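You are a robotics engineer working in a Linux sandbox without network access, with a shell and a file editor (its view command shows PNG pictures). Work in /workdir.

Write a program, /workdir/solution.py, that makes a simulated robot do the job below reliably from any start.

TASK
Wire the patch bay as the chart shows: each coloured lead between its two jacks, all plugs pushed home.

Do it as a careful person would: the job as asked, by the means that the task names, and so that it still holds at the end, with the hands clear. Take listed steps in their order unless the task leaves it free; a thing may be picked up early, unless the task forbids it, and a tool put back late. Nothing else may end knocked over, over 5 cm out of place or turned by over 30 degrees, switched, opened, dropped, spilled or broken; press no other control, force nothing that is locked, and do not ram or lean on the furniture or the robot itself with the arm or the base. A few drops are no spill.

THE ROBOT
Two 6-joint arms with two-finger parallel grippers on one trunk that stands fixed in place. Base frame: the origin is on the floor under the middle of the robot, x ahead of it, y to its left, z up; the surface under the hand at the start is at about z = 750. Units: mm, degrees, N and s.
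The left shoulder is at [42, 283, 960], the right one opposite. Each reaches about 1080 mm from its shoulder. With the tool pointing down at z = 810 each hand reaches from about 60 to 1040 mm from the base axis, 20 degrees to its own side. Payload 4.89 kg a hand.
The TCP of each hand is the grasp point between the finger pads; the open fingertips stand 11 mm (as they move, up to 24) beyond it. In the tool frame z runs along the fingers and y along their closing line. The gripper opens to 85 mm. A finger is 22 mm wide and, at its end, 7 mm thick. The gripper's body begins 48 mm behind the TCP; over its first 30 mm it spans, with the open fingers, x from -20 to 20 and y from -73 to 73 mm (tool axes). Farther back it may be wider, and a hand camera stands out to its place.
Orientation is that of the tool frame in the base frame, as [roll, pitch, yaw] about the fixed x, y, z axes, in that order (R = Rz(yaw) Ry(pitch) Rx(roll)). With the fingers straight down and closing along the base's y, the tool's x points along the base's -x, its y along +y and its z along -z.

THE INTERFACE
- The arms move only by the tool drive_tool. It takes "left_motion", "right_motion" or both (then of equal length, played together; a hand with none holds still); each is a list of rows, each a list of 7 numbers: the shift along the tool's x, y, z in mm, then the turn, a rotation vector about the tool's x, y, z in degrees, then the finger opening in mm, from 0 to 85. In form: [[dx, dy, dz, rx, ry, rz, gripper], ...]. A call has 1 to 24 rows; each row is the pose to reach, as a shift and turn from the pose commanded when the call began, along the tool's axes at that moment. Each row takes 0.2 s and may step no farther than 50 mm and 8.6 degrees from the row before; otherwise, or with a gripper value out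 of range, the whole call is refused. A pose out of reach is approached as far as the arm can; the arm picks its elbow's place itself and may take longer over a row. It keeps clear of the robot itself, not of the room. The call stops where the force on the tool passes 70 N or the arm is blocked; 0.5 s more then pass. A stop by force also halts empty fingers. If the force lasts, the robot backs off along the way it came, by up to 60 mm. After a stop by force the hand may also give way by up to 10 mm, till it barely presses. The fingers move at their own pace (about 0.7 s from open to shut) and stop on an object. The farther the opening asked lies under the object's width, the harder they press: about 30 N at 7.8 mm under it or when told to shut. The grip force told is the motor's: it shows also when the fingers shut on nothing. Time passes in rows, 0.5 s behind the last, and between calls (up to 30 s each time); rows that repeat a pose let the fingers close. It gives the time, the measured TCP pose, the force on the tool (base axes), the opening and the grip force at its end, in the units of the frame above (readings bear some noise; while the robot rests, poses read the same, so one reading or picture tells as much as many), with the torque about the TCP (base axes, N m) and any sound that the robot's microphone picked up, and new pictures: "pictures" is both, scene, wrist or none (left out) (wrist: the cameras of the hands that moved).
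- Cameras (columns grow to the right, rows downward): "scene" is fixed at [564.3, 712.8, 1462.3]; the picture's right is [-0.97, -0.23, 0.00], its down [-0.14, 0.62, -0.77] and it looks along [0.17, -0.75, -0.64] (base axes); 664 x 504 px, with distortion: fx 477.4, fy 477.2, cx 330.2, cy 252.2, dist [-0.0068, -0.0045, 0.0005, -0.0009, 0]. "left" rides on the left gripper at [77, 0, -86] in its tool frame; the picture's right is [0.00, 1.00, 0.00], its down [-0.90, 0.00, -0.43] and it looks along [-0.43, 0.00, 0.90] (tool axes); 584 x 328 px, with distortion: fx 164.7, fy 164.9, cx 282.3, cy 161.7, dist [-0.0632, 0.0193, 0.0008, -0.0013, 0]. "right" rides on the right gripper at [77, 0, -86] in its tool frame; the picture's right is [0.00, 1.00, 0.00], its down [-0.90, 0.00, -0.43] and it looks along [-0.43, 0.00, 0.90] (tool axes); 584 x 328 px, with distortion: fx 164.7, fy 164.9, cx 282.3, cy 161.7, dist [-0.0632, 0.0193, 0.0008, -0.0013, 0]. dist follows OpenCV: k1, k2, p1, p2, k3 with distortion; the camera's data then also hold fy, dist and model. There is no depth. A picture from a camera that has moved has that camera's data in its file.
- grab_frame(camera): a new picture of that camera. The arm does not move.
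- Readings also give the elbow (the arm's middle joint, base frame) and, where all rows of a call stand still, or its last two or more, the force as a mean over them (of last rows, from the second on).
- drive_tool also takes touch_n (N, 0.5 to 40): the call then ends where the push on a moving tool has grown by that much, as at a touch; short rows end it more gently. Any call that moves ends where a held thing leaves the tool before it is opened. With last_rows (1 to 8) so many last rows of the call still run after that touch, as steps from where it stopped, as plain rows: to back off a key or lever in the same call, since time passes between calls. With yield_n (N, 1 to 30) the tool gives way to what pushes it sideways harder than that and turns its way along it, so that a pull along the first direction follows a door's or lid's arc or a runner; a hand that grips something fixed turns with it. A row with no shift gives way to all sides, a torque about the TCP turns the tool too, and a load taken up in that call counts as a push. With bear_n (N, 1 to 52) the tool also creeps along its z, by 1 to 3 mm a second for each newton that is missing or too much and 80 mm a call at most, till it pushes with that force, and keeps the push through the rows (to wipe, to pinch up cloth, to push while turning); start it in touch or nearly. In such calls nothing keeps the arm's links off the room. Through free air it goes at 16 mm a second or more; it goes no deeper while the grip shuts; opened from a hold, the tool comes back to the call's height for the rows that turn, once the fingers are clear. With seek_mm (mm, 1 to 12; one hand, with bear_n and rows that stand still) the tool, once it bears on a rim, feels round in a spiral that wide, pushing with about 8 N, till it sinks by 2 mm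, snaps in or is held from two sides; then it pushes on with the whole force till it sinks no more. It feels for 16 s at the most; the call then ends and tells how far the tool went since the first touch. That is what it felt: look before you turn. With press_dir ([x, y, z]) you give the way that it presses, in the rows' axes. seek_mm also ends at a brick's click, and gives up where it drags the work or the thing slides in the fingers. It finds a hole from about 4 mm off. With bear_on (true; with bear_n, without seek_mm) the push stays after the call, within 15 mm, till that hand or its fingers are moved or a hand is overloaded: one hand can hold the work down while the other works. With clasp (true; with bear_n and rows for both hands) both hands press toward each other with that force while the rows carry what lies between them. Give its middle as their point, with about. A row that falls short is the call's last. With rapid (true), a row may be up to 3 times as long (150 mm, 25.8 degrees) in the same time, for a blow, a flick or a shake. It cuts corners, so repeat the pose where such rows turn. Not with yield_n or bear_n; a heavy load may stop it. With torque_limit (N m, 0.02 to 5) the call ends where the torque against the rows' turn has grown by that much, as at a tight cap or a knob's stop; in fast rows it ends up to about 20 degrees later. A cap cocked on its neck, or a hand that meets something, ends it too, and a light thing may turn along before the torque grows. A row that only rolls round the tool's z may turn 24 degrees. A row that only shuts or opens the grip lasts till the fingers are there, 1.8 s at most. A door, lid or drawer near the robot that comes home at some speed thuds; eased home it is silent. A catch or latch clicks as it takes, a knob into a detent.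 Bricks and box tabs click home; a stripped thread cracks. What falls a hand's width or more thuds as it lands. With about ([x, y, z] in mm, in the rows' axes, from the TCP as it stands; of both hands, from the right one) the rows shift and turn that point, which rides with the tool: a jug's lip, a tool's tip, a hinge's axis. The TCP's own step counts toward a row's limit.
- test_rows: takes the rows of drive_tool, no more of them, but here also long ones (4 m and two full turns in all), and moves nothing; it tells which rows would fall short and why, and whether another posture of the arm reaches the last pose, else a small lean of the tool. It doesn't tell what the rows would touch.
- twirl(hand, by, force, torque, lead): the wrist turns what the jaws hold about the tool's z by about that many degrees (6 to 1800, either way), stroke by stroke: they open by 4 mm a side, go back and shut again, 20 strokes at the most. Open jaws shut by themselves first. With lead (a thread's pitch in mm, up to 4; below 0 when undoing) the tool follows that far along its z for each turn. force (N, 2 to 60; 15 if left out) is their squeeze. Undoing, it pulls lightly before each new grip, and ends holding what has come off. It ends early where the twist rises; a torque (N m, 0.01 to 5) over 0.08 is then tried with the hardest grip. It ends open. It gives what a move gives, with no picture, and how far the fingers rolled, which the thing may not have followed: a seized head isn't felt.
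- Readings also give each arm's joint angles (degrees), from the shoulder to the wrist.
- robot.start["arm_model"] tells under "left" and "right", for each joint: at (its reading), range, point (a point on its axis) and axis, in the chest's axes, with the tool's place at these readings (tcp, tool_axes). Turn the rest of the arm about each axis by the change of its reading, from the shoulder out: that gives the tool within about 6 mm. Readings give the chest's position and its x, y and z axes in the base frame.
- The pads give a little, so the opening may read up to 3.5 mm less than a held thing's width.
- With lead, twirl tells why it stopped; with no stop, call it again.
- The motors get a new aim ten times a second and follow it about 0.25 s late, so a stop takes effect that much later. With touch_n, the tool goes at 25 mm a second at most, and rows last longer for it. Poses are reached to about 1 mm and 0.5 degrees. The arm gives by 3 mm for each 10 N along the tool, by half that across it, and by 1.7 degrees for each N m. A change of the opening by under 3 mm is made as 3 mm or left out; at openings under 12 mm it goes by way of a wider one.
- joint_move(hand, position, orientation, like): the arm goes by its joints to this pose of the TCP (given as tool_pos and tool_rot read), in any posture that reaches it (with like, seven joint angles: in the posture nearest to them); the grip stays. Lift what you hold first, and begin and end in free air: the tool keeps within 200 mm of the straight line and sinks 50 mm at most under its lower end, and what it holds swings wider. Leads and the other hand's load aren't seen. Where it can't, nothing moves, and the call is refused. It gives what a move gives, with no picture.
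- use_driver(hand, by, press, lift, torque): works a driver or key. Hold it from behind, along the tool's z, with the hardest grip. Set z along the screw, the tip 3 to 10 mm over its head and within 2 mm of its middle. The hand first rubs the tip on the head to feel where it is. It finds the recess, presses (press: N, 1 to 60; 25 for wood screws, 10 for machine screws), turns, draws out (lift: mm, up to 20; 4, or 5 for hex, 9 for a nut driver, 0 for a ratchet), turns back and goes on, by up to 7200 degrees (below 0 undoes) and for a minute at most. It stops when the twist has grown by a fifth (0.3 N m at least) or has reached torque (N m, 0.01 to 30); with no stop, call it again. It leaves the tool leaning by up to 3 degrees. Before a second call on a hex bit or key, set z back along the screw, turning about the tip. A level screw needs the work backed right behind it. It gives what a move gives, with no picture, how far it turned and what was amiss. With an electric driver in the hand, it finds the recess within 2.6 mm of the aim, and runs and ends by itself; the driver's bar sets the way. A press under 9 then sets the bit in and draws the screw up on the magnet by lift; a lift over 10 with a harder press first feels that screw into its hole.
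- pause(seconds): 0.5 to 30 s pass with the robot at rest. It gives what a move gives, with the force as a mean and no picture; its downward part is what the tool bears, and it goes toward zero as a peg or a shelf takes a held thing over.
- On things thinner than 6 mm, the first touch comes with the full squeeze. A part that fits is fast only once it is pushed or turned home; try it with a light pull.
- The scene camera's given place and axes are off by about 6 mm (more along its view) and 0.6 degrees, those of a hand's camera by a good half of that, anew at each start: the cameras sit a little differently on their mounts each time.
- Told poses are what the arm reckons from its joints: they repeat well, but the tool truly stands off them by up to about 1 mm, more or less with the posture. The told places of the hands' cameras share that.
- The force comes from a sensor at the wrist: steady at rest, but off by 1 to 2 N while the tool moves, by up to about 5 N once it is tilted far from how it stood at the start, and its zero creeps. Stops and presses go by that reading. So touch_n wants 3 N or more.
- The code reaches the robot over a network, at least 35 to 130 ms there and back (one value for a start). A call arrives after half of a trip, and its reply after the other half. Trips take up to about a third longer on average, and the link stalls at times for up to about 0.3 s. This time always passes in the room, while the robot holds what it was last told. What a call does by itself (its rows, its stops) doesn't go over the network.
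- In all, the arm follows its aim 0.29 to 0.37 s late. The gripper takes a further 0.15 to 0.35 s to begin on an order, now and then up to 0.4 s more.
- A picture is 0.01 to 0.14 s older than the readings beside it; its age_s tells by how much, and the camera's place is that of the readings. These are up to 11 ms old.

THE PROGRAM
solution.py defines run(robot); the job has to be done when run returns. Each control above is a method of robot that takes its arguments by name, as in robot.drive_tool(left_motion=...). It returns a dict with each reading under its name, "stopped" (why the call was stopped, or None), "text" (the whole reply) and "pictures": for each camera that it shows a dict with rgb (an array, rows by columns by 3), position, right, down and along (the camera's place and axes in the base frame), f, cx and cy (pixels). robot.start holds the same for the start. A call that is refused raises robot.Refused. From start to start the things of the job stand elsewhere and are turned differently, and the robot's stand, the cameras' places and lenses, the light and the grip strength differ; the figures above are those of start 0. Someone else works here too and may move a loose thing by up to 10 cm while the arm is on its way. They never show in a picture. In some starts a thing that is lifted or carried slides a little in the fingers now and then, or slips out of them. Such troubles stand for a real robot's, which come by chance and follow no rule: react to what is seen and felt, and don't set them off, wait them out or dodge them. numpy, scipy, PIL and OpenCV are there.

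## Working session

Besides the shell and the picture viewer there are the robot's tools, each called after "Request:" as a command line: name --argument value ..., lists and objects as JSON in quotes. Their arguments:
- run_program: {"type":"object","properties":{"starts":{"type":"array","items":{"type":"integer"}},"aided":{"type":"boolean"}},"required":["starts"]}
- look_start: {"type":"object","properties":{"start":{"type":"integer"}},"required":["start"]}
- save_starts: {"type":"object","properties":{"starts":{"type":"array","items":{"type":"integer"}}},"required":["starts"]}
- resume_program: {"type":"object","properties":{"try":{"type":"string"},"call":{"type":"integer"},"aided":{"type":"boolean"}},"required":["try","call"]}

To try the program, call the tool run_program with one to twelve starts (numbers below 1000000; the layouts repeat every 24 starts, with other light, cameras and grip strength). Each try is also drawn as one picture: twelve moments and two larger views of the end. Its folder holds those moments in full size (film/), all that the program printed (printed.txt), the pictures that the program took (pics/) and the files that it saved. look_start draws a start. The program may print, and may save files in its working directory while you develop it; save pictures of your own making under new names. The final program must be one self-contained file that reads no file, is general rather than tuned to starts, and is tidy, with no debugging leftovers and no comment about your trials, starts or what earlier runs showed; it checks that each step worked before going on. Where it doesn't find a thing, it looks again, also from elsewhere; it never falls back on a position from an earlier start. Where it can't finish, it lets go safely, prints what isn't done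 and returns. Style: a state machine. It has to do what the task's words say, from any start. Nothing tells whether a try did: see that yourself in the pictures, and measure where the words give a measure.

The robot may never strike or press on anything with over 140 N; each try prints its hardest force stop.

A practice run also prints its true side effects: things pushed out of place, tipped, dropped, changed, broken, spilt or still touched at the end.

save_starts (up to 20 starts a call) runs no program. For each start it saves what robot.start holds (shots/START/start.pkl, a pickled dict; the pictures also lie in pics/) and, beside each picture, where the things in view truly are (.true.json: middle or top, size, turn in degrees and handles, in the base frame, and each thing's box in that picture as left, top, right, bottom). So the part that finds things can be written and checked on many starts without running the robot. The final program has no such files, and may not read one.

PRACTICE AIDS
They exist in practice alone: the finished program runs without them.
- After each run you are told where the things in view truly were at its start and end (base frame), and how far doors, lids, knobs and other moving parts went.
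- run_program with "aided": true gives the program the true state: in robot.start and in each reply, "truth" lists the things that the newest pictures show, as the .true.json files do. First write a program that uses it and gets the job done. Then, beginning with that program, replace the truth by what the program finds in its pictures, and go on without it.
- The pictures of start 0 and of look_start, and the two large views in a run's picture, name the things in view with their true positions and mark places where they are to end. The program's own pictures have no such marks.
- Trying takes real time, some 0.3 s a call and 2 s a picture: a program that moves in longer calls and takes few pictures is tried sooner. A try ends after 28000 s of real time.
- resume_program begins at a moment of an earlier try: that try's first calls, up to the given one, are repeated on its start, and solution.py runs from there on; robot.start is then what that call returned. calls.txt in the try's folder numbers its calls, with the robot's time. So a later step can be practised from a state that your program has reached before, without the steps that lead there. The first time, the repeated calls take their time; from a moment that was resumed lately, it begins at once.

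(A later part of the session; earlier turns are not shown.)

```bash
cd /workdir && cat parts/h_plan.py
```

```text
# --------------------------------------------------------------------- grasps

PAD_CORNER = np.array([-11.0, 0.0, 23.7])
SLANTS = {35.0: 0.0, 45.0: 1.0, 28.0: 1.0}
CARRYING_SLANTS = ((32, False), (42, False), (55, False), (70, False), (90, False), (58, True), (72, True))
LEANS = np.arange(0.0, 360.0, 15.0)
FULL_DEPTH = 12.0
BY_NECK = 28.5
SKIM = 8.0
HEADROOM = 34.0
HOVER = HANG_DROP + HEADROOM


def grasp_pose(centre, axis, inward, slant, depth):
    """The pose that pinches a rod with the tool's z at `slant` to it and a pad's corner `depth` past its axis."""
    s = np.radians(slant)
    R = frame(axis * np.cos(s) + inward * np.sin(s), axis)
    return centre + inward * depth + axis * (11.0 - 22.0 * np.sin(s)) - R @ PAD_CORNER, R


def backed_off(p, R, share=1.0):
    """Where the hand stands before it goes in for a grasp, and after it has let go."""
    return p + share * (20.0 * UP - 45.0 * R[..., 2])


def approach_cost(space, arm, p, R, opening, clutter, berth=6.0):
    return np.max([space.cost(arm, backed_off(p, R, share), R, opening, clutter, berth) for share in (0.0, 0.3, 0.65, 1.0)], axis=0)


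class Hold:
    """How a plug sits in the hand, which pinches it so far behind the barrel's middle."""

    def __init__(self, slant, depth, behind=0.0):
        p, R = grasp_pose(behind * UP, -UP, heading(0.0), slant, depth)
        self.centre, self.axis = -R.T @ p, -R.T @ UP

    @property
    def tip(self):
        return self.centre + TIP * self.axis

    def plug(self, arm):
        return Plug(arm.p + arm.R @ self.centre, arm.R @ self.axis)

    def upright(self, tips, leans):
        """Poses that hold the plug upright with its tip at the given places, the hand leaning the given ways."""
        R = frame(-UP, heading(leans)) @ frame(self.axis, [1.0, 0.0, 0.0]).T
        return tips - R @ self.tip, R


@dataclasses.dataclass
class Grasp:
    """One way to pinch a plug or, where there is no plug, a cord.

    `rest` points to the rest of the lead; `drop` tells how far the other plug hangs below this one when it is upright."""
    arm: Arm
    plug: Plug
    centre: np.ndarray
    axis: np.ndarray
    inward: np.ndarray
    rest: np.ndarray
    slant: float
    depth: float
    opening: float = OPEN
    mirrored: bool = False
    length: float = LEG + TIP + 15.0
    cost: float = 0.0
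    behind: float = 0.0
    drop: float = HANG_DROP

    @property
    def lift(self):
        """The shift that takes a loose plug off the panel, or out of a jack, so that it can be turned upright."""
        way = -self.plug.axis if self.plug.axis[2] < (-0.55 if self.behind else -0.8) else UP
        return way * max(PANEL_Z + SKIM + TIP + self.behind - self.centre[2], 4.0) / way[2]

    @property
    def side(self):
        """Where the rest of the lead lies, in degrees round the pinched part from the side that the hand is on."""
        return np.degrees(np.arctan2(self.rest @ np.cross(self.axis, self.inward), -self.rest @ self.inward))

    def pose(self, centre=None, axis=None):
        """The hand's pose; with a centre and an axis given, for the same grasp on a part that lies there."""
        where = (self.centre, self.axis, self.inward) if centre is None else (centre, axis, -UP)
        p, R = grasp_pose(*where, self.slant, self.depth)
        return p, R * [-1.0, -1.0, 1.0] if self.mirrored else R

    def onto(self, plug):
        """The same grasp on the plug as it was seen anew."""
        axis = plug.axis * np.sign(self.axis @ self.plug.axis)
        depth = min(self.depth, plug.centre[2] - TABLE_Z - 1.0) if self.inward[2] < -0.9 else self.depth
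        return dataclasses.replace(self, plug=plug, centre=plug.at(-self.behind), axis=axis, inward=frame(axis, self.inward)[:, 0], depth=depth)

    def load(self, p, R):
        """Balls that cover the lead when it hangs from the hand at these poses."""
        place, axes = self.pose()
        held = p + R @ axes.T @ (self.centre - place)
        if self.plug is None:
            return held[:, None] - UP * np.linspace(40.0, self.length - 20.0, 6)[:, None], np.full(6, 30.0)
        axis, aside = R @ axes.T @ self.plug.axis, R @ axes.T @ frame(self.axis, self.rest)[:, 0]
        way = unit(0.45 * aside - axis)
        loose, bend = held + 95.0 * flat(way) + UP * (160.0 * way[:, 2:] - 144.0 - self.drop), held - 80.0 * axis
        balls = [held + 36.0 * axis, bend, (bend + loose) / 2 + 30.0 * UP, loose + 50.0 * UP, loose + 10.0 * UP, loose - 28.0 * UP]
        return np.stack(balls, 1), np.array([8.0, 12.0, 20.0, 20.0, 20.0, 20.0])

    def laying(self, bends, ways, steps):
        """Poses that lay the hanging lead out with its bend at the given places and its tips pointing the given ways.

        The tips touch first, then the hand sinks away from them and keeps the cord drawn."""
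        left, side = np.cross(UP, ways), np.copysign(1.0, self.side)
        if self.plug is None:
            centres, axes, run, rise, power = bends, -side * left, 1.3 * self.length, 0.92 * self.length, 1.2
        else:
            sense = np.sign(self.axis @ self.plug.axis)
            centres, axes = bends + LEG * ways - sense * side * LEG_GAP / 2 * left, sense * ways
            run, rise, power = 185.0, 248.0, 2.6
        p, R = self.pose(flat(centres) + UP * (TABLE_Z + self.depth + 2.5), axes)
        share = np.linspace(1.0, 0.0, steps)[:, None]
        places = p[..., None, :] + ways[..., None, :] * run * share ** power + UP * rise * share
        return places, np.repeat(R[..., None, :, :], steps, axis=-3)


def feasible(space, grasps, clutter):
    """Those of one arm's grasps that can be reached, with their costs; the fingers open less where room is short."""
    p, R = map(np.array, zip(*(grasp.pose() for grasp in grasps)))
    wide, narrow = (approach_cost(space, grasps[0].arm, p, R, opening, clutter) for opening in (OPEN, NARROW))
    return [dataclasses.replace(grasp, opening=OPEN if a <= b else NARROW, cost=grasp.cost + min(a, b))
            for grasp, a, b in zip(grasps, wide, narrow + 2.0) if min(a, b) < BLOCKED]


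def beside(own, centre, axis, ahead, behind):
    """A lead's beads without those that belong between the fingers."""
    return own[segment_distance(own[:, :3], centre + ahead * axis, centre - behind * axis) > 9.0]


def wiring_grasps(space, arm, plug, rest, clutter, behind=0.0):
    """Grasps from which the plug can be stood upright on the bay."""
    down = frame(plug.axis, [1e-3, 0.0, -1.0])[:, 0]
    ways = [(down, 6.0, 0.5)] + [(spin(plug.axis * roll) @ down, FULL_DEPTH, 0.0) for roll in LEANS]
    return feasible(space, [Grasp(arm, plug, plug.at(-behind), plug.axis, inward, rest, slant, depth, cost=extra + SLANTS[slant], behind=behind)
                            for slant in SLANTS for inward, depth, extra in ways], clutter)


def cord_holds(lead):
    """Places where a lying cord runs clearly: (point, direction, way to the rest, distance from the bend, curvature)."""
    cord = lead.cord[lead.cord[:, 3] < 4.5, :3]
    if len(cord) == 0:
        return
    stout = np.average(lead.beads[:, :3], axis=0, weights=np.maximum(lead.beads[:, 3] - CORD_R, 0.01) ** 3)
    out = np.linalg.norm(cord - stout, axis=1)
    bend = cord[out > out.max() - 4.0].mean(0)
    for k, point in enumerate(cord):
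        near, off = flat(cord[np.linalg.norm(cord - point, axis=1) < 17.0] - point), np.linalg.norm(point - bend)
        _, spread, axes = np.linalg.svd(near - near.mean(0))
        if (off < 30.0 or k % 2) and len(near) > 2 and spread[1] < 0.4 * spread[0] and np.linalg.norm(near.mean(0)) < 6.0:
            yield point, axes[0], cord.mean(0) - point, 1.15 * off, spread[1] / spread[0]


def carrying_grasps(space, arm, lead, others):
    """Grasps by which a lead on the table can be laid somewhere else."""
    rods = [Grasp(arm, plug, plug.centre, plug.axis, -UP, lead.rest(plug), 0.0, 9.0) for plug in lead.plugs]
    rods += [Grasp(arm, None, point, axis, -UP, rest, 0.0, 13.0, length=Grasp.length + off, cost=3.5 + off / 20 + 6.0 * curvature)
             for point, axis, rest, off, curvature in cord_holds(lead)]
    found = []
    for rod in rods:
        depth = min(rod.centre[2] - TABLE_Z - 1.0, rod.depth)
        cost = rod.cost + (0.0 if rod.plug else 1.5 * ramp(depth, 6.0, 2.0))
        grasps = [dataclasses.replace(rod, axis=sign * rod.axis, inward=frame(rod.axis, -UP)[:, 0], slant=slant, depth=depth,
                                      mirrored=mirrored, cost=cost + abs(slant - 65.0) / 40)
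                  for sign in (1, -1) for slant, mirrored in CARRYING_SLANTS]
        own = beside(lead.beads, rod.centre, rod.axis, *((TIP, 60.0) if rod.plug else (28.0, 28.0)))
        stiff = (own[:, 3] > 3.0) | (rod.plug is not None)
        found += feasible(space, grasps, others.plus([own[stiff]], [own[~stiff]]))
    return sorted(found, key=lambda grasp: grasp.cost)


# ------------------------------------------------------- plans at the patch bay

def seating_cost(space, arm, hold, goal, clutter, heights):
    """For each lean, the cost of bringing the plug down till its tip is at the goal, and letting go."""
    p, R = hold.upright(goal, LEANS)
    coming = [space.cost(arm, p + UP * height, R, 14.0, clutter) for height in heights]
    return approach_cost(space, arm, p, R, NARROW, clutter) + 0.5 * np.max(coming, axis=0)


class Transfer:
    """The cheapest ways to skim a lead's second plug to a goal, round the leads that already stand."""

    def __init__(self, space, arm, hold, anchor, goal, clutter):
        self.space, self.arm, self.hold, bay = space, arm, hold, space.bay
        cells = bay.jack(anchor) + np.array([bay.axes @ [PITCH / 2 * i, ROW_GAP / 4 * j, 0.0]
                                             for i in range(-15, 16) for j in range(-9, 10)])
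        reach = max(115.0, np.linalg.norm(flat(goal - bay.jack(anchor))) + 25.0)
        self.cells = cells = cells[np.linalg.norm(cells - bay.jack(anchor), axis=1) < reach]
        first = seated_plug(bay, anchor)
        self.clutter = clutter = clutter.plus([first.beads()[:6]], [beads(first.at(-np.arange(35.0, 100.0, 10.0)), 4.0)])
        crowded = ramp(clutter.distance(cells[:, None] + UP * np.arange(0.0, 40.0, 12.0)[:, None], 20.0).min(1), 13.0, 7.0)
        last = self.cell(goal)
        final = seating_cost(space, arm, hold, goal, clutter, [SHAFT]) + 20.0 * crowded[last]
        self.to_go = np.full((len(cells), len(LEANS)), np.inf)
        if final.min() >= BLOCKED:
            return
        toward = angle_between(heading(LEANS), (bay.jack(anchor) - cells)[:, None] + 1e-6 * UP)
        cost = space.cost(arm, *hold.upright(cells[:, None] + UP * SKIM, LEANS), 14.0, clutter) + 5.0 * ramp(toward, 90.0, 20.0)
        cost += (25.0 * ramp(np.linalg.norm(cells - bay.jack(anchor), axis=1), 32.0, 16.0) + 10.0 * crowded)[:, None]
        index = np.arange(cost.size).reshape(cost.shape)
        a, b = np.array(sorted(cKDTree(cells).query_pairs(27.0))).T
        for one, other in space.spans():
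            cost += 8.0 * ramp(segment_distance(cells, one, other), 24.0, 10.0)[:, None]
            across = (cells - one) @ np.cross(UP, other - one)
            under = (across[a] * across[b] <= 0) & (segment_distance((cells[a] + cells[b]) / 2, one, other) < 14.0)
            a, b = a[~under], b[~under]
        steps = np.linalg.norm(cells[a] - cells[b], axis=1)[:, None] / 20.0 * np.ones(len(LEANS))
        starts = np.r_[index[a].ravel(), index.ravel()]
        ends = np.r_[index[b].ravel(), np.roll(index, 1, axis=1).ravel()]
        weights = np.r_[steps.ravel(), np.full(cost.size, 0.8)] * (0.2 + 0.15 * (cost.ravel()[starts] + cost.ravel()[ends]))
        free = np.maximum(cost.ravel()[starts], cost.ravel()[ends]) < BLOCKED
        landing = final < BLOCKED
        graph = sparse.coo_matrix((np.r_[weights[free], 0.01 + (final + 0.5 * cost[last])[landing]],
                                   (np.r_[starts[free], index[last, landing]], np.r_[ends[free], [cost.size] * landing.sum()])),
                                  shape=(cost.size + 1,) * 2)
        to_go, self.onward = csgraph.dijkstra(graph.tocsr(), False, cost.size, return_predecessors=True)
        self.to_go = to_go[:-1].reshape(cost.shape) + 0.5 * cost

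    def cell(self, points):
        return np.argmin(np.linalg.norm(flat(self.cells - points[..., None, :]), axis=-1), axis=-1)

    def entries(self, grasp):
        """The cells and leans near a grasp, with what it costs to go on from each."""
        gaps = np.linalg.norm(flat(self.cells - grasp.centre - grasp.lift), axis=1)
        turns = np.abs(wrap(LEANS - lean_of(grasp.pose()[1], grasp.plug.axis)))
        cells, leans = np.nonzero((gaps < gaps.min() + 20.0)[:, None] & (turns < 38.0))
        return cells, leans, self.to_go[cells, leans] + gaps[cells] / 60.0 + turns[leans] / 60.0

    def best(self, grasp):
        """The cheapest way from a grasp, on which the plug is first turned upright: (cost, tip's places, leans)."""
        (p, R), (cells, leans, cost) = grasp.pose(), self.entries(grasp)
        for k, pose in enumerate(zip(*self.hold.upright(self.cells[cells] + UP * SKIM, LEANS[leans]))):
            if cost[k] < BLOCKED:
                cost[k] += 0.2 * self.space.cost(self.arm, *straight(p + grasp.lift, R, *pose, 9.0, 5.0), 14.0, self.clutter).clip(max=25.0).sum()
        best = np.argmin(cost)
        return (cost[best], *self.path(cells[best], leans[best])) if cost[best] < BLOCKED else (BLOCKED, None, None)

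    def path(self, cell, lean):
        states = [cell * len(LEANS) + lean]
        while self.onward[states[-1]] != self.to_go.size:
            states.append(self.onward[states[-1]])
        cells, leans = np.divmod(states, len(LEANS))
        return self.cells[cells] + UP * SKIM, LEANS[leans]


def lean_of(R, axis):
    """The way the hand leans once the plug it holds has been turned upright."""
    return bearing(swing(axis, -UP) @ -R[:, 2])


def plan_second(space, colour, goal, holds=(0.0,)):
    """The best way to take a lead's loose plug, by one of the holds, and skim it to a goal: (cost, grasp, tip's places, leans)."""
    (first, plug), anchor, others = space.ends(colour), space.jacks_of(colour)[0], space.clutter(colour)
    transfers = functools.cache(lambda arm, slant, behind: Transfer(space, arm, Hold(slant, FULL_DEPTH, behind), anchor, goal, others))
    grasps, best = [], (BLOCKED, None, None, None)
    for arm, behind in itertools.product(space.arms, holds):
        clutter = others.plus([first.beads()[:6]], [beside(space.cord(colour), plug.centre, plug.axis, TIP, 50.0 + behind)])
        grasps += wiring_grasps(space, arm, plug, first.centre - plug.centre, clutter, behind)
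    taking = [grasp.cost + 2.0 * grasp.arm.parked + grasp.behind / 7 for grasp in grasps]
    bounds = [cost + transfers(grasp.arm, grasp.slant, grasp.behind).entries(grasp)[2].min() for cost, grasp in zip(taking, grasps)]
    for k in np.argsort(bounds)[:16]:
        if bounds[k] < best[0]:
            grasp = grasps[k]
            cost, *path = transfers(grasp.arm, grasp.slant, grasp.behind).best(grasp)
            best = min(best, (cost + taking[k], grasp, *path), key=lambda plan: plan[0])
    return best


def wiring_cost(space, colour, jack):
    """What it costs to bring a lead's loose plug home; more if it is in the way of another lead or of the back row."""
    anchor, plug = space.ends(colour)
    ahead = (plug.at(np.array([-BARREL_HALF, TIP])) - anchor.centre) @ space.bay.axes[:, 1]
    in_the_way = not stands(plug, space.bay) and ahead.max() > -20.0 or space.clutter(colour).distance(plug.beads()[:, :3], 20.0).min() < 9.0
    return plan_second(space, colour, space.bay.bottom(jack))[0] + 25.0 * in_the_way


class Options:
    """What it costs to seat a lead's first plug, by arm, slant, the hand's lean and where the second plug comes to stand.

    The hand leans to the front right, over the empty part of the bay, and the second plug stands to the front left."""
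    LANDING = -120.0

    def __init__(self, space, colour, jack, tried):
        bay, clutter = space.bay, space.clutter(colour)
        again = sum(1.5 * ramp(np.abs(wrap(LEANS - lean)), 15.0, 0.0) for lean in tried)
        self.seating = {(arm, slant): again + seating_cost(space, arm, Hold(slant, 6.0), bay.bottom(jack), clutter, [SHAFT, 75.0, SHAFT + HOVER])
                        for arm in space.arms for slant in SLANTS}
        spots = bay.jack(jack) + HANG_GAP * heading(LEANS)
        column = spots[:, None] + UP * np.arange(20.0, 150.0, 15.0)[:, None]
        crowded = 10.0 * ramp(clutter.distance(column, 40.0).min(1), 28.0, 8.0)
        off_panel = 12.0 * ramp(bay.box().distance(spots - UP * BAY_HEIGHT / 2), -22.0, 0.0)
        astray = wrap(LEANS - bay.yaw - self.LANDING)
        self.landing = crowded + off_panel + (astray / 15.0) ** 2 + 5.0 * ramp(astray, -8.0, -28.0)

    def best(self, arm, slant, side, drop=62.0):
        """(cost, lean) with the second plug hanging `side` degrees round from the way the hand leans and `drop` below the first.

        The higher that plug hangs, the more it swings to the left as it is set down."""
        leans, swerve = np.arange(0.0, 360.0, 5.0), np.clip(drop - 71.0, -22.0, 6.0)
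        costs = (np.interp(leans, LEANS, self.seating[arm, slant], period=360.0)
                 + np.interp(leans + side + swerve, LEANS, self.landing, period=360.0))
        return costs.min(), leans[np.argmin(costs)]

    def least(self):
        return min(self.best(arm, slant, -90.0)[0] + SLANTS[slant] for arm, slant in self.seating)


# ------------------------------------------------------------ laying a lead down

def laid_out(bends, ways):
    """Points along leads at rest, with their bends at the given places and their tips pointing the given ways."""
    along = np.r_[0.0, np.repeat(np.linspace(20.0, LEG + TIP, 8), 2)][:, None]
    across = np.r_[0.0, np.tile([-LEG_GAP / 2, LEG_GAP / 2], 8)][:, None]
    return bends[..., None, :] + along * ways[..., None, :] + across * np.cross(UP, ways)[..., None, :]


class Places:
    """Where a lead can be laid in the clear, the best place first; with options, so that it is easy to wire from there."""

    def __init__(self, space, colour, options=None):
        self.space, self.clutter, table = space, space.clutter(colour), space.table
        spots = np.array([table.point(depth, side, BARREL_R) for depth in np.arange(table.front + 45, table.front + 480, 25.0)
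                          for side in np.arange(table.right + 150, table.left - 60, 40.0)])
        middles, ways = np.repeat(spots, len(LEANS), axis=0), np.tile(heading(LEANS), (len(spots), 1))
        bends = middles - ways * (LEG + TIP) / 2
        points = laid_out(bends, ways)
        gap = np.min([box.distance(points) for box in space.fixtures()] + [table.margin(points) - 20.0], axis=(0, 2))
        gap[gap > 14.0] = np.minimum(gap[gap > 14.0], self.clutter.distance(points[gap > 14.0], 90.0).min(1) - 15.0)
        bends, ways, middles, cost = (values[gap > 14.0] for values in (bends, ways, middles, penalty(gap, 40.0, 14.0)))
        if options is None:
            along, across, _ = ((middles - space.bay.centre) @ space.bay.axes).T
            cost += 6.0 * ramp(np.abs(along), 330.0, 230.0) * (across < 0)
        else:
            cost += self._wiring_cost(options, bends, ways)
        order = np.argsort(cost)[:400]
        self.bends, self.ways, self.costs = bends[order], ways[order], cost[order]

    def _wiring_cost(self, options, bends, ways):
        centres = bends + LEG * ways + LEG_GAP / 2 * np.cross(UP, ways) + 10.0 * UP
        cost = np.full(len(bends), BLOCKED)
        for arm in self.space.arms:
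            wiring = options.best(arm, 35.0, -90.0)[0]
            open_to = np.flatnonzero(cost > wiring)
            poses = {skew: grasp_pose(centres[open_to], ways[open_to] @ spin(UP * skew), -UP, 35.0, 6.0) for skew in (-20.0, 0.0, 20.0)}
            taking = [np.minimum(self.space.cost(arm, *pose, OPEN, self.clutter, 12.0), 12.0 if skew else BLOCKED) for skew, pose in poses.items()]
            cost[open_to] = np.minimum(cost[open_to], wiring + np.mean(taking, axis=0))
        return cost

    def choose(self, grasp):
        """The best place for a lead that is held so: (cost, bend, way of its tips)."""
        if len(self.costs) == 0:
            return np.inf, None, None
        places, axes = grasp.laying(self.bends, self.ways, 4)
        laying = self.space.cost(grasp.arm, places, axes, OPEN, self.clutter).max(1)
        arriving = self.space.cost(grasp.arm, places[:, 0], axes[:, 0], OPEN, self.space.clutter(strict=True), 16.0)
        turning = np.abs(grasp.arm.kinematics.solve(places[:, 0], axes[:, 0])[0] - grasp.arm.kinematics.solve(*grasp.pose())[0]).max(1)
        costs = self.costs + np.maximum(laying, arriving) + turning / 150 + np.linalg.norm(self.bends - grasp.centre, axis=1) / 400
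        best = np.argmin(costs)
        return costs[best], self.bends[best], self.ways[best]


def plan_move(space, colour, options=None):
    """The best way to lay a lead somewhere else: (cost, grasp, bend, way of its tips)."""
    places, best = Places(space, colour, options), (np.inf, None, None, None)
    for arm in space.arms:
        for grasp in carrying_grasps(space, arm, space.lying[colour], places.clutter)[:14]:
            if grasp.cost + places.costs.min(initial=np.inf) >= best[0]:
                break
            cost, bend, way = places.choose(grasp)
            if grasp.cost + cost < best[0]:
                best = (grasp.cost + cost, grasp, bend, way)
    return best
```

```bash
cd /workdir && cat parts/i_seat.py parts/j_work.py
```

```text
# ------------------------------------------------------- pushing a plug home

class Seating:
    """Feels a held plug into a jack and pushes it until it has snapped in and goes no deeper."""
    ON_RIM, FOUND, PAST_MOUTH, TOO_DEEP = 0.9, 4.0, 13.0, SHAFT + 4.0
    FEEL_N, ENTER_N, SNAP_N, BOTTOM_N = 6.0, 13.0, 38.0, 22.0
    PECKS = [(0.0, 0), (3.4, 0), (3.4, 180), (3.4, 60), (3.4, 240), (3.4, 120), (3.4, 300), (6.8, 0), (6.8, 180), (5.9, 30),
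             (5.9, 210), (5.9, 150), (5.9, 330), (5.9, 90), (5.9, 270), (10.2, 0), (10.2, 180), (9.0, 19), (9.0, 199), (9.0, 161), (9.0, 341)]

    def __init__(self, arm, hold, mouth, lean):
        self.arm, self.hold, self.mouth, self.lean = arm, hold, mouth, lean
        self.zero = arm.force

    @property
    def depth(self):
        return self.mouth[2] - self.hold.plug(self.arm).at(TIP)[2]

    @property
    def force(self):
        return self.arm.force - self.zero

    @property
    def home(self):
        return self.arm.heard("snap")

    def step(self, shift, turn=np.zeros(3)):
        """A small move; it turns the plug about the jack's mouth."""
        shift = shift + (spin(turn) - np.eye(3)) @ (self.arm.p - self.mouth + 3.0 * UP)
        stopped = self.arm.drive([self.arm.row(shift, turn)] * 2)
        note("      seat", ((self.hold.plug(self.arm).at(TIP) - self.mouth) @ frame(UP, heading(self.lean))).round(1), "F", (self.force @ frame(UP, heading(self.lean))).round(1), turn.round(1) if turn.any() else "")  #D
        if stopped and not self.home:
            raise Setback(stopped)

    def press(self, push, steps=14):
        """Goes down, giving way sideways, until the plug stalls under the given push."""
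        for _ in range(steps):
            if self.depth > self.TOO_DEEP:
                return
            before, push = self.depth, self.BOTTOM_N if self.home else push
            self.step(0.15 * flat(self.force) - UP * np.clip(0.3 * (push - self.force[2]), -2.0, 3.0))
            if self.force[2] > 0.75 * push and self.depth - before < 0.35 and np.linalg.norm(flat(self.force)) < 2.5:
                return

    def relax(self):
        self.step(self.force * [0.15, 0.15, 0.25])

    def peck(self, offset, reach):
        """Comes down on a spot near the mouth, from so far above the panel, until the tip touches."""
        p, R = self.hold.upright(self.mouth + offset + reach * UP, self.lean)
        self.arm.line(p, R, step=10.0)
        self.arm.settle(p, R)
        self.step(np.zeros(3))
        self.zero = self.arm.force
        self.arm.follow(*straight(p, R, p - (2 * reach + 6.0) * UP, R, 2.0), touch_n=4.5)
        self.press(self.FEEL_N, 4)
        note("     peck", round(np.linalg.norm(offset), 1), round(wrap(bearing(offset) - self.lean, 0.0)), round(self.depth, 1))  #D

    def find_mouth(self):
        """A first touch beside the jack tells how far the plug truly stands out of the fingers.

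        Spots where the tip sinks a little lie on the mouth's rim; their middle is tried next."""
        self.peck(9.5 * heading(self.lean + 90.0), SKIM)
        self.hold.centre -= self.depth * self.hold.axis
        offsets, rim = [distance * heading(self.lean + way) for distance, way in self.PECKS], []
        while offsets:
            offset = offsets.pop(0)
            self.step(UP * (3.0 + self.depth + 0.3 * self.force[2]))
            self.peck(offset, 4.0)
            if self.depth > self.FOUND:
                return
            if self.depth > self.ON_RIM:
                rim.append(offset)
                if 1 < len(rim) < 6:
                    offsets.insert(0, np.mean(rim, axis=0))
        raise Setback("the plug does not find its jack")

    def straighten(self):
        """Tilts a plug that wedges in the mouth, one way after the other, for as long as that lets it in deeper."""
        ways = collections.deque(heading(self.lean + np.array([90.0, -90.0, 0.0, 180.0])))
        best, best_tilt, tilt, misses = self.depth, np.zeros(3), np.zeros(3), 0
        while best < self.PAST_MOUTH and not self.home:
            if misses == len(ways) or np.linalg.norm(best_tilt) > 14.0:
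                raise Setback("the plug wedges in its jack")
            trial = best_tilt + ways[0] * np.clip(11.0 / max(best - 6.0, 1.0), 1.5, 3.5)
            self.step(UP * (self.depth - 4.5 + 0.3 * self.force[2]))
            self.step(np.zeros(3), trial - tilt)
            tilt = trial
            self.press(self.ENTER_N)
            if self.depth > best + 0.3:
                best, best_tilt, misses = self.depth, tilt, 0
            else:
                ways.rotate(-1)
                misses += 1

    def run(self):
        self.arm.forget("snap")
        try:
            self.find_mouth()
            self.press(self.ENTER_N)
            self.straighten()
            self.press(self.SNAP_N, 20)
        finally:
            self.relax()
        if not self.home:
            raise Setback("the plug did not snap home")


# ---------------------------------------------------------- moving and looking

class Work:
    """The moves and the looks that the job's steps are made of."""

    def __init__(self, robot):
        self.robot = robot
        pictures = robot.start["pictures"]
        self.arms = [Arm(robot, name) for name in ("left", "right")]
        self.scene = Camera("scene", pictures["scene"])
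        views = [View(self.scene, pictures["scene"])] + [View(arm.camera, pictures[arm.name], arm.width) for arm in self.arms]
        self.space = Space(self.arms, Table(views))

    def travel(self, arm, p, R, load=None):
        """A hand that has been among the cords feels its way until it is out of their reach."""
        route = Route(self.space, arm, p, R, load)
        places, axes = route.poses(0.55 if load or route.daring or arm.tether is not None else 1.0)
        if route.daring:
            arm.tether = arm.p
            arm.feel_along(places, axes)
            places, axes, arm.tether = places[:0], axes[:0], None
        elif arm.tether is not None:
            near = np.sum(np.maximum.accumulate(np.linalg.norm(places - arm.tether, axis=1)) < CORD_LENGTH + 70.0)
            arm.feel_along(places[:near], axes[:near])
            places, axes, arm.tether = places[near:], axes[near:], None
        arm.move(places, axes)
        if load is None:
            arm.tare()

    def go(self, arm, p, R, load=None):
        """Takes one arm through free air, with the other out of its way."""
        for other in self.arms:
            if other is not arm:
                self.park(other)
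        self.travel(arm, p, R, load)

    def park(self, arm):
        if not arm.parked:
            self.travel(arm, *self.space.rest_pose(arm))
            arm.grip(OPEN)
            arm.stand_by()
            arm.parked = True

    def overview(self):
        """A view from the scene camera with both arms drawn back."""
        for arm in sorted(self.arms, key=lambda arm: arm.p[2]):
            self.park(arm)
        return self.look()

    def look(self, arm=None):
        """A new view from a hand's camera, or from the scene camera."""
        camera = arm.camera if arm else self.scene
        reply = self.robot.grab_frame(camera=camera.name)
        view = self.space.mark(View(camera, reply["pictures"][camera.name], arm.width if arm else None), arm)
        dump(view, reply, arm, self.space)  #D
        return view

    def look_at(self, points, outlook, taken=(), arms=None):
        """A view of the points unlike those taken, by the same arm as they, or else by the arm that is best placed."""
        arms = arms or [arm for arm in self.arms if not taken or arm.camera is taken[0].camera]
        plans = [(*self.space.viewpoint(arm, points, outlook, taken), arm) for arm in arms]
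        cost, p, R, arm = min(plans, key=lambda plan: plan[0] + 1.5 * plan[3].parked)
        note("   look_at", arm.name, [round(plan[0], 1) for plan in plans], p.round())  #D
        if cost >= BLOCKED:
            raise Setback("there is no place to look from")
        self.go(arm, p, R)
        arm.grip(OPEN)
        return self.look(arm)

    def sweep(self):
        """Views of the whole table: from the scene camera, then from the hands, one stretch after the other."""
        table = self.space.table
        yield self.overview()
        yield self.look()
        for side in np.linspace(table.left - 170, table.right + 170, 5):
            for depth in (table.front + 130, table.front + 400):
                patch = plane_grid(table.point(depth, side), table.axes, (110, 140), 70.0).reshape(-1, 3)
                with contextlib.suppress(Setback):
                    yield self.look_at(patch, Outlook((300.0, 380.0, 460.0), (40.0, 55.0, 70.0)))

    def find_fixtures(self, view):
        """Takes the chart and the bay from a wide view; tells whether the bay is new or has been moved."""
        space, table = self.space, self.space.table
        middle, square = (table.left + table.right) / 2, bearing(table.axes[:, 0]) - 90.0
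        chart, strength = search_chart(view, table.point(table.front + 400, middle), 360, square + np.arange(-44.0, 45.0, 2.0))
        note("   fixtures: chart", chart.foot.round(), round(chart.yaw, 1), round(strength, 3))  #D
        if strength > 0.5:
            space.chart = chart
        bay, strength = search_bay([view], table.point(table.front + 280, middle), 320, square + np.arange(-44.0, 45.0), space.seated)
        before = search_bay([view], space.bay.centre, 4.0, [space.bay.yaw], space.seated)[1] if space.bay else 0.0
        note("   fixtures: bay", bay.centre.round(), round(bay.yaw, 1), round(strength, 3), round(before, 3))  #D
        moved = strength > max(0.025, 1.08 * before) and (space.bay is None or np.abs(bay.jacks() - space.bay.jacks()).max() > 6.0)
        if moved:
            space.bay = bay
        space.mark(view, next((arm for arm in self.arms if arm.camera is view.camera), None))
        return moved

    def view_bay(self, count, arms=None):
        views = []
        for _ in range(count):
            views.append(self.look_at(self.space.bay.jacks(), Outlook((170.0, 210.0, 260.0, 320.0), (52.0, 66.0, 80.0)), views, arms))
        return views

    def locate_bay(self, views, shifts=(0.0,)):
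        """Finds the bay near its place in a hand's views, and which of the shifts of the camera along its view fits best."""
        space, camera, matches = self.space, views[0].camera, []
        for mount in camera.mount + np.outer(shifts, np.eye(6)[2]):
            camera.mount = mount
            matches.append((*search_bay(views, space.bay.centre, 56.0, space.bay.yaw + np.arange(-4.0, 4.1, 0.5), space.seated, 1.0, 4.0), mount))
        bay, strength, camera.mount = max(matches, key=lambda match: match[1])
        note("   locate", (bay.centre - space.bay.centre).round(1), round(bay.yaw - space.bay.yaw, 1), camera.mount[2].round(1), round(strength, 3))  #D
        if strength < 0.03:
            raise Setback("the bay is not where it seemed to be")
        space.bay = bay

    def calibrate(self, arm):
        """Learns from views of the jacks how this arm's camera sits."""
        space, views = self.space, self.view_bay(5, [arm])
        arm.camera.mount = np.zeros(6)
        self.locate_bay(views, (0.0, -6.0, 6.0, -12.0, 12.0))
        for least in (16, 30, 45):
            sightings = [sighting for view in views for sighting in sight_jacks(view, space.bay, 7.0, space.seated)]
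            if len(sightings) < least:
                raise Setback("too few jacks show")
            space.bay = fit_bay(sightings, space.bay, arm.camera)
            note("   calibrate", arm.name, len(sightings), space.bay.centre.round(1), round(space.bay.yaw, 2), arm.camera.mount.round(2))  #D

    def align_scene(self, view):
        """Corrects the scene camera's place by where its view shows the bay."""
        bay = self.space.bay
        seen, strength = search_bay([view], bay.centre, 24.0, [bay.yaw], self.space.seated, 1.0)
        if strength > 0.02:
            self.scene.mount[:3] += view.told_axes.T @ (bay.centre - seen.centre)
        note("   align", (bay.centre - seen.centre).round(1), round(strength, 3))  #D

    def track_bay(self, views):
        """Follows the bay, which is not fixed, by the jacks that the views show."""
        space = self.space
        sightings = [s for view in views for s in sight_jacks(view, space.bay, 6.0, space.seated)]
        if len(sightings) > 1:
            bay = fit_bay(sightings, space.bay)
            note("   bay", len(sightings), (bay.centre - space.bay.centre).round(1), round(bay.yaw - space.bay.yaw, 2))  #D
            space.bay = bay

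    def sense_standing(self, views, sure):
        """Follows the leads on the bay. A loose plug that no longer shows at its place is doubted, unless it is sure."""
        space, close = self.space, len(views) > 2
        for colour, plug in space.loose.items():
            if plug.score and colour not in sure:
                seen = refine_plug(views, colour, plug) if close else plug
                if close and seen.score > 0.5 and angle_between(seen.axis, plug.axis) < 25.0:
                    plug = seen
                missing = absence(views, colour, plug, 3.0 if close else 8.0)
                if close or missing > 0.15: note("   standing", colour, round(seen.score, 2), (seen.centre - space.loose[colour].centre).round(1), "absence", round(missing, 2), against(plug, views[-1], colour))  #D
                space.loose[colour] = Plug(plug.centre, plug.axis, plug.score * (missing < 0.2))
        for colour in set(space.seated.values()) if close else ():
            space.sags[colour] = space.sags.get(colour, Sag()).refit(views, colour, arch(*space.ends(colour)))

    def sense_fallen(self, colour):
        """Looks for the plugs of a lead that has fallen on the bay; gives the views taken."""
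        space, views = self.space, self.view_bay(4)
        spots = plane_grid(space.bay.centre, space.bay.axes, BAY_HALF + 30.0, 4.5).reshape(-1, 1, 3) + UP * np.arange(-20.0, 60.0, 4.5)[:, None]
        plugs = find_plugs(views, colour, spots[space.bay.box().distance(spots) > 4.0], False)
        plugs = [plug for plug in plugs if plug.score > 0.55 and space.bay.sunk(plug.at(TIP)) < 6.0]
        space.lying.pop(colour, None)
        if plugs:
            space.lying[colour] = Lead(NO_BEADS, plugs[:2])
        show(views, space)  #D
        return views

    def judge_seated(self):
        """How clearly each seated plug shows at its full depth, from 0 to 1."""
        space, scores = self.space, {}
        shifts = np.mgrid[-3:3.1:1.5, -3:3.1:1.5, -1.5:3.1:1.5].reshape(3, -1).T
        for _, jacks in itertools.groupby(sorted(space.seated, key=lambda jack: jack[1]), key=lambda jack: jack[1] // 3):
            plugs, views = {jack: seated_plug(space.bay, jack) for jack in jacks}, []
            for _ in range(4):
                views.append(self.look_at(np.array([plug.centre for plug in plugs.values()]),
                                          Outlook((140.0, 170.0, 210.0, 260.0), (36.0, 46.0, 56.0), 55.0, 27.0), views))
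            for jack, plug in plugs.items():
                fits = [plug_scores([view], space.seated[jack], plug.centre + shifts, np.tile(plug.axis, (len(shifts), 1))) for view in views]
                scores[jack] = np.sort(fits, axis=0)[1:].mean(0).max()
        note("   judged", {jack: round(score, 2) for jack, score in scores.items()})  #D
        return scores

    def sense_leads(self, views, colours, centre=None):
        """Updates the leads that lie on the table: all over it, or closely and with their plugs round a centre."""
        space, table = self.space, self.space.table
        close = centre is not None
        step = 1.5 if close else 3.0
        floor = (plane_grid(flat(centre) + UP * LYING_Z, table.axes, (240, 240), step) if close else
                 plane_grid(table.point(table.front + 290, (table.left + table.right) / 2, BARREL_R), table.axes,
                            (350, (table.left - table.right) / 2), step))
        outside = (table.margin(floor) < -15) | (floor @ table.axes[:, 0] > table.front + 630) | (space.bay.box().distance(floor) < 1)
        floor[outside] = np.nan
        for colour in sorted(colours, key=lambda c: c == "white"):
            cord = trace_lead(views, colour, table, floor, step)
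            if colour == "white":
                for plug in (plug for other, lead in space.lying.items() if other != colour for plug in lead.plugs):
                    cord = cord[plug.distance(cord[:, :3]) > 6.0]
            plugs = lying_plugs(views, colour, cord) if close else []
            known = space.lying.pop(colour, None)
            if known:
                shown = np.sum([view.sample(known.beads[:, :3], view.layer(colour, True))[:, 1] > 0.9 for view in views], axis=0)
                within = np.abs((known.beads[:, :3] - centre) @ table.axes).max(1) < 236 if close else True
                unseen = known.beads[~(within & (shown > 0))]
                if len(unseen) and len(cord):
                    gaps = cKDTree(cord[:, :2]).query(unseen[:, :2])[0]
                    if gaps.min() < 60:
                        unseen = unseen[gaps > 12]
                    elif len(cord) > 0.6 * len(unseen) and (plugs or not close):
                        unseen = NO_BEADS
                    else:
                        cord, plugs = NO_BEADS, []
                cord = np.concatenate([cord, unseen])
            if len(cord) > 5:
                space.lying[colour] = Lead(cord, plugs)
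        show(views, space)  #D
```

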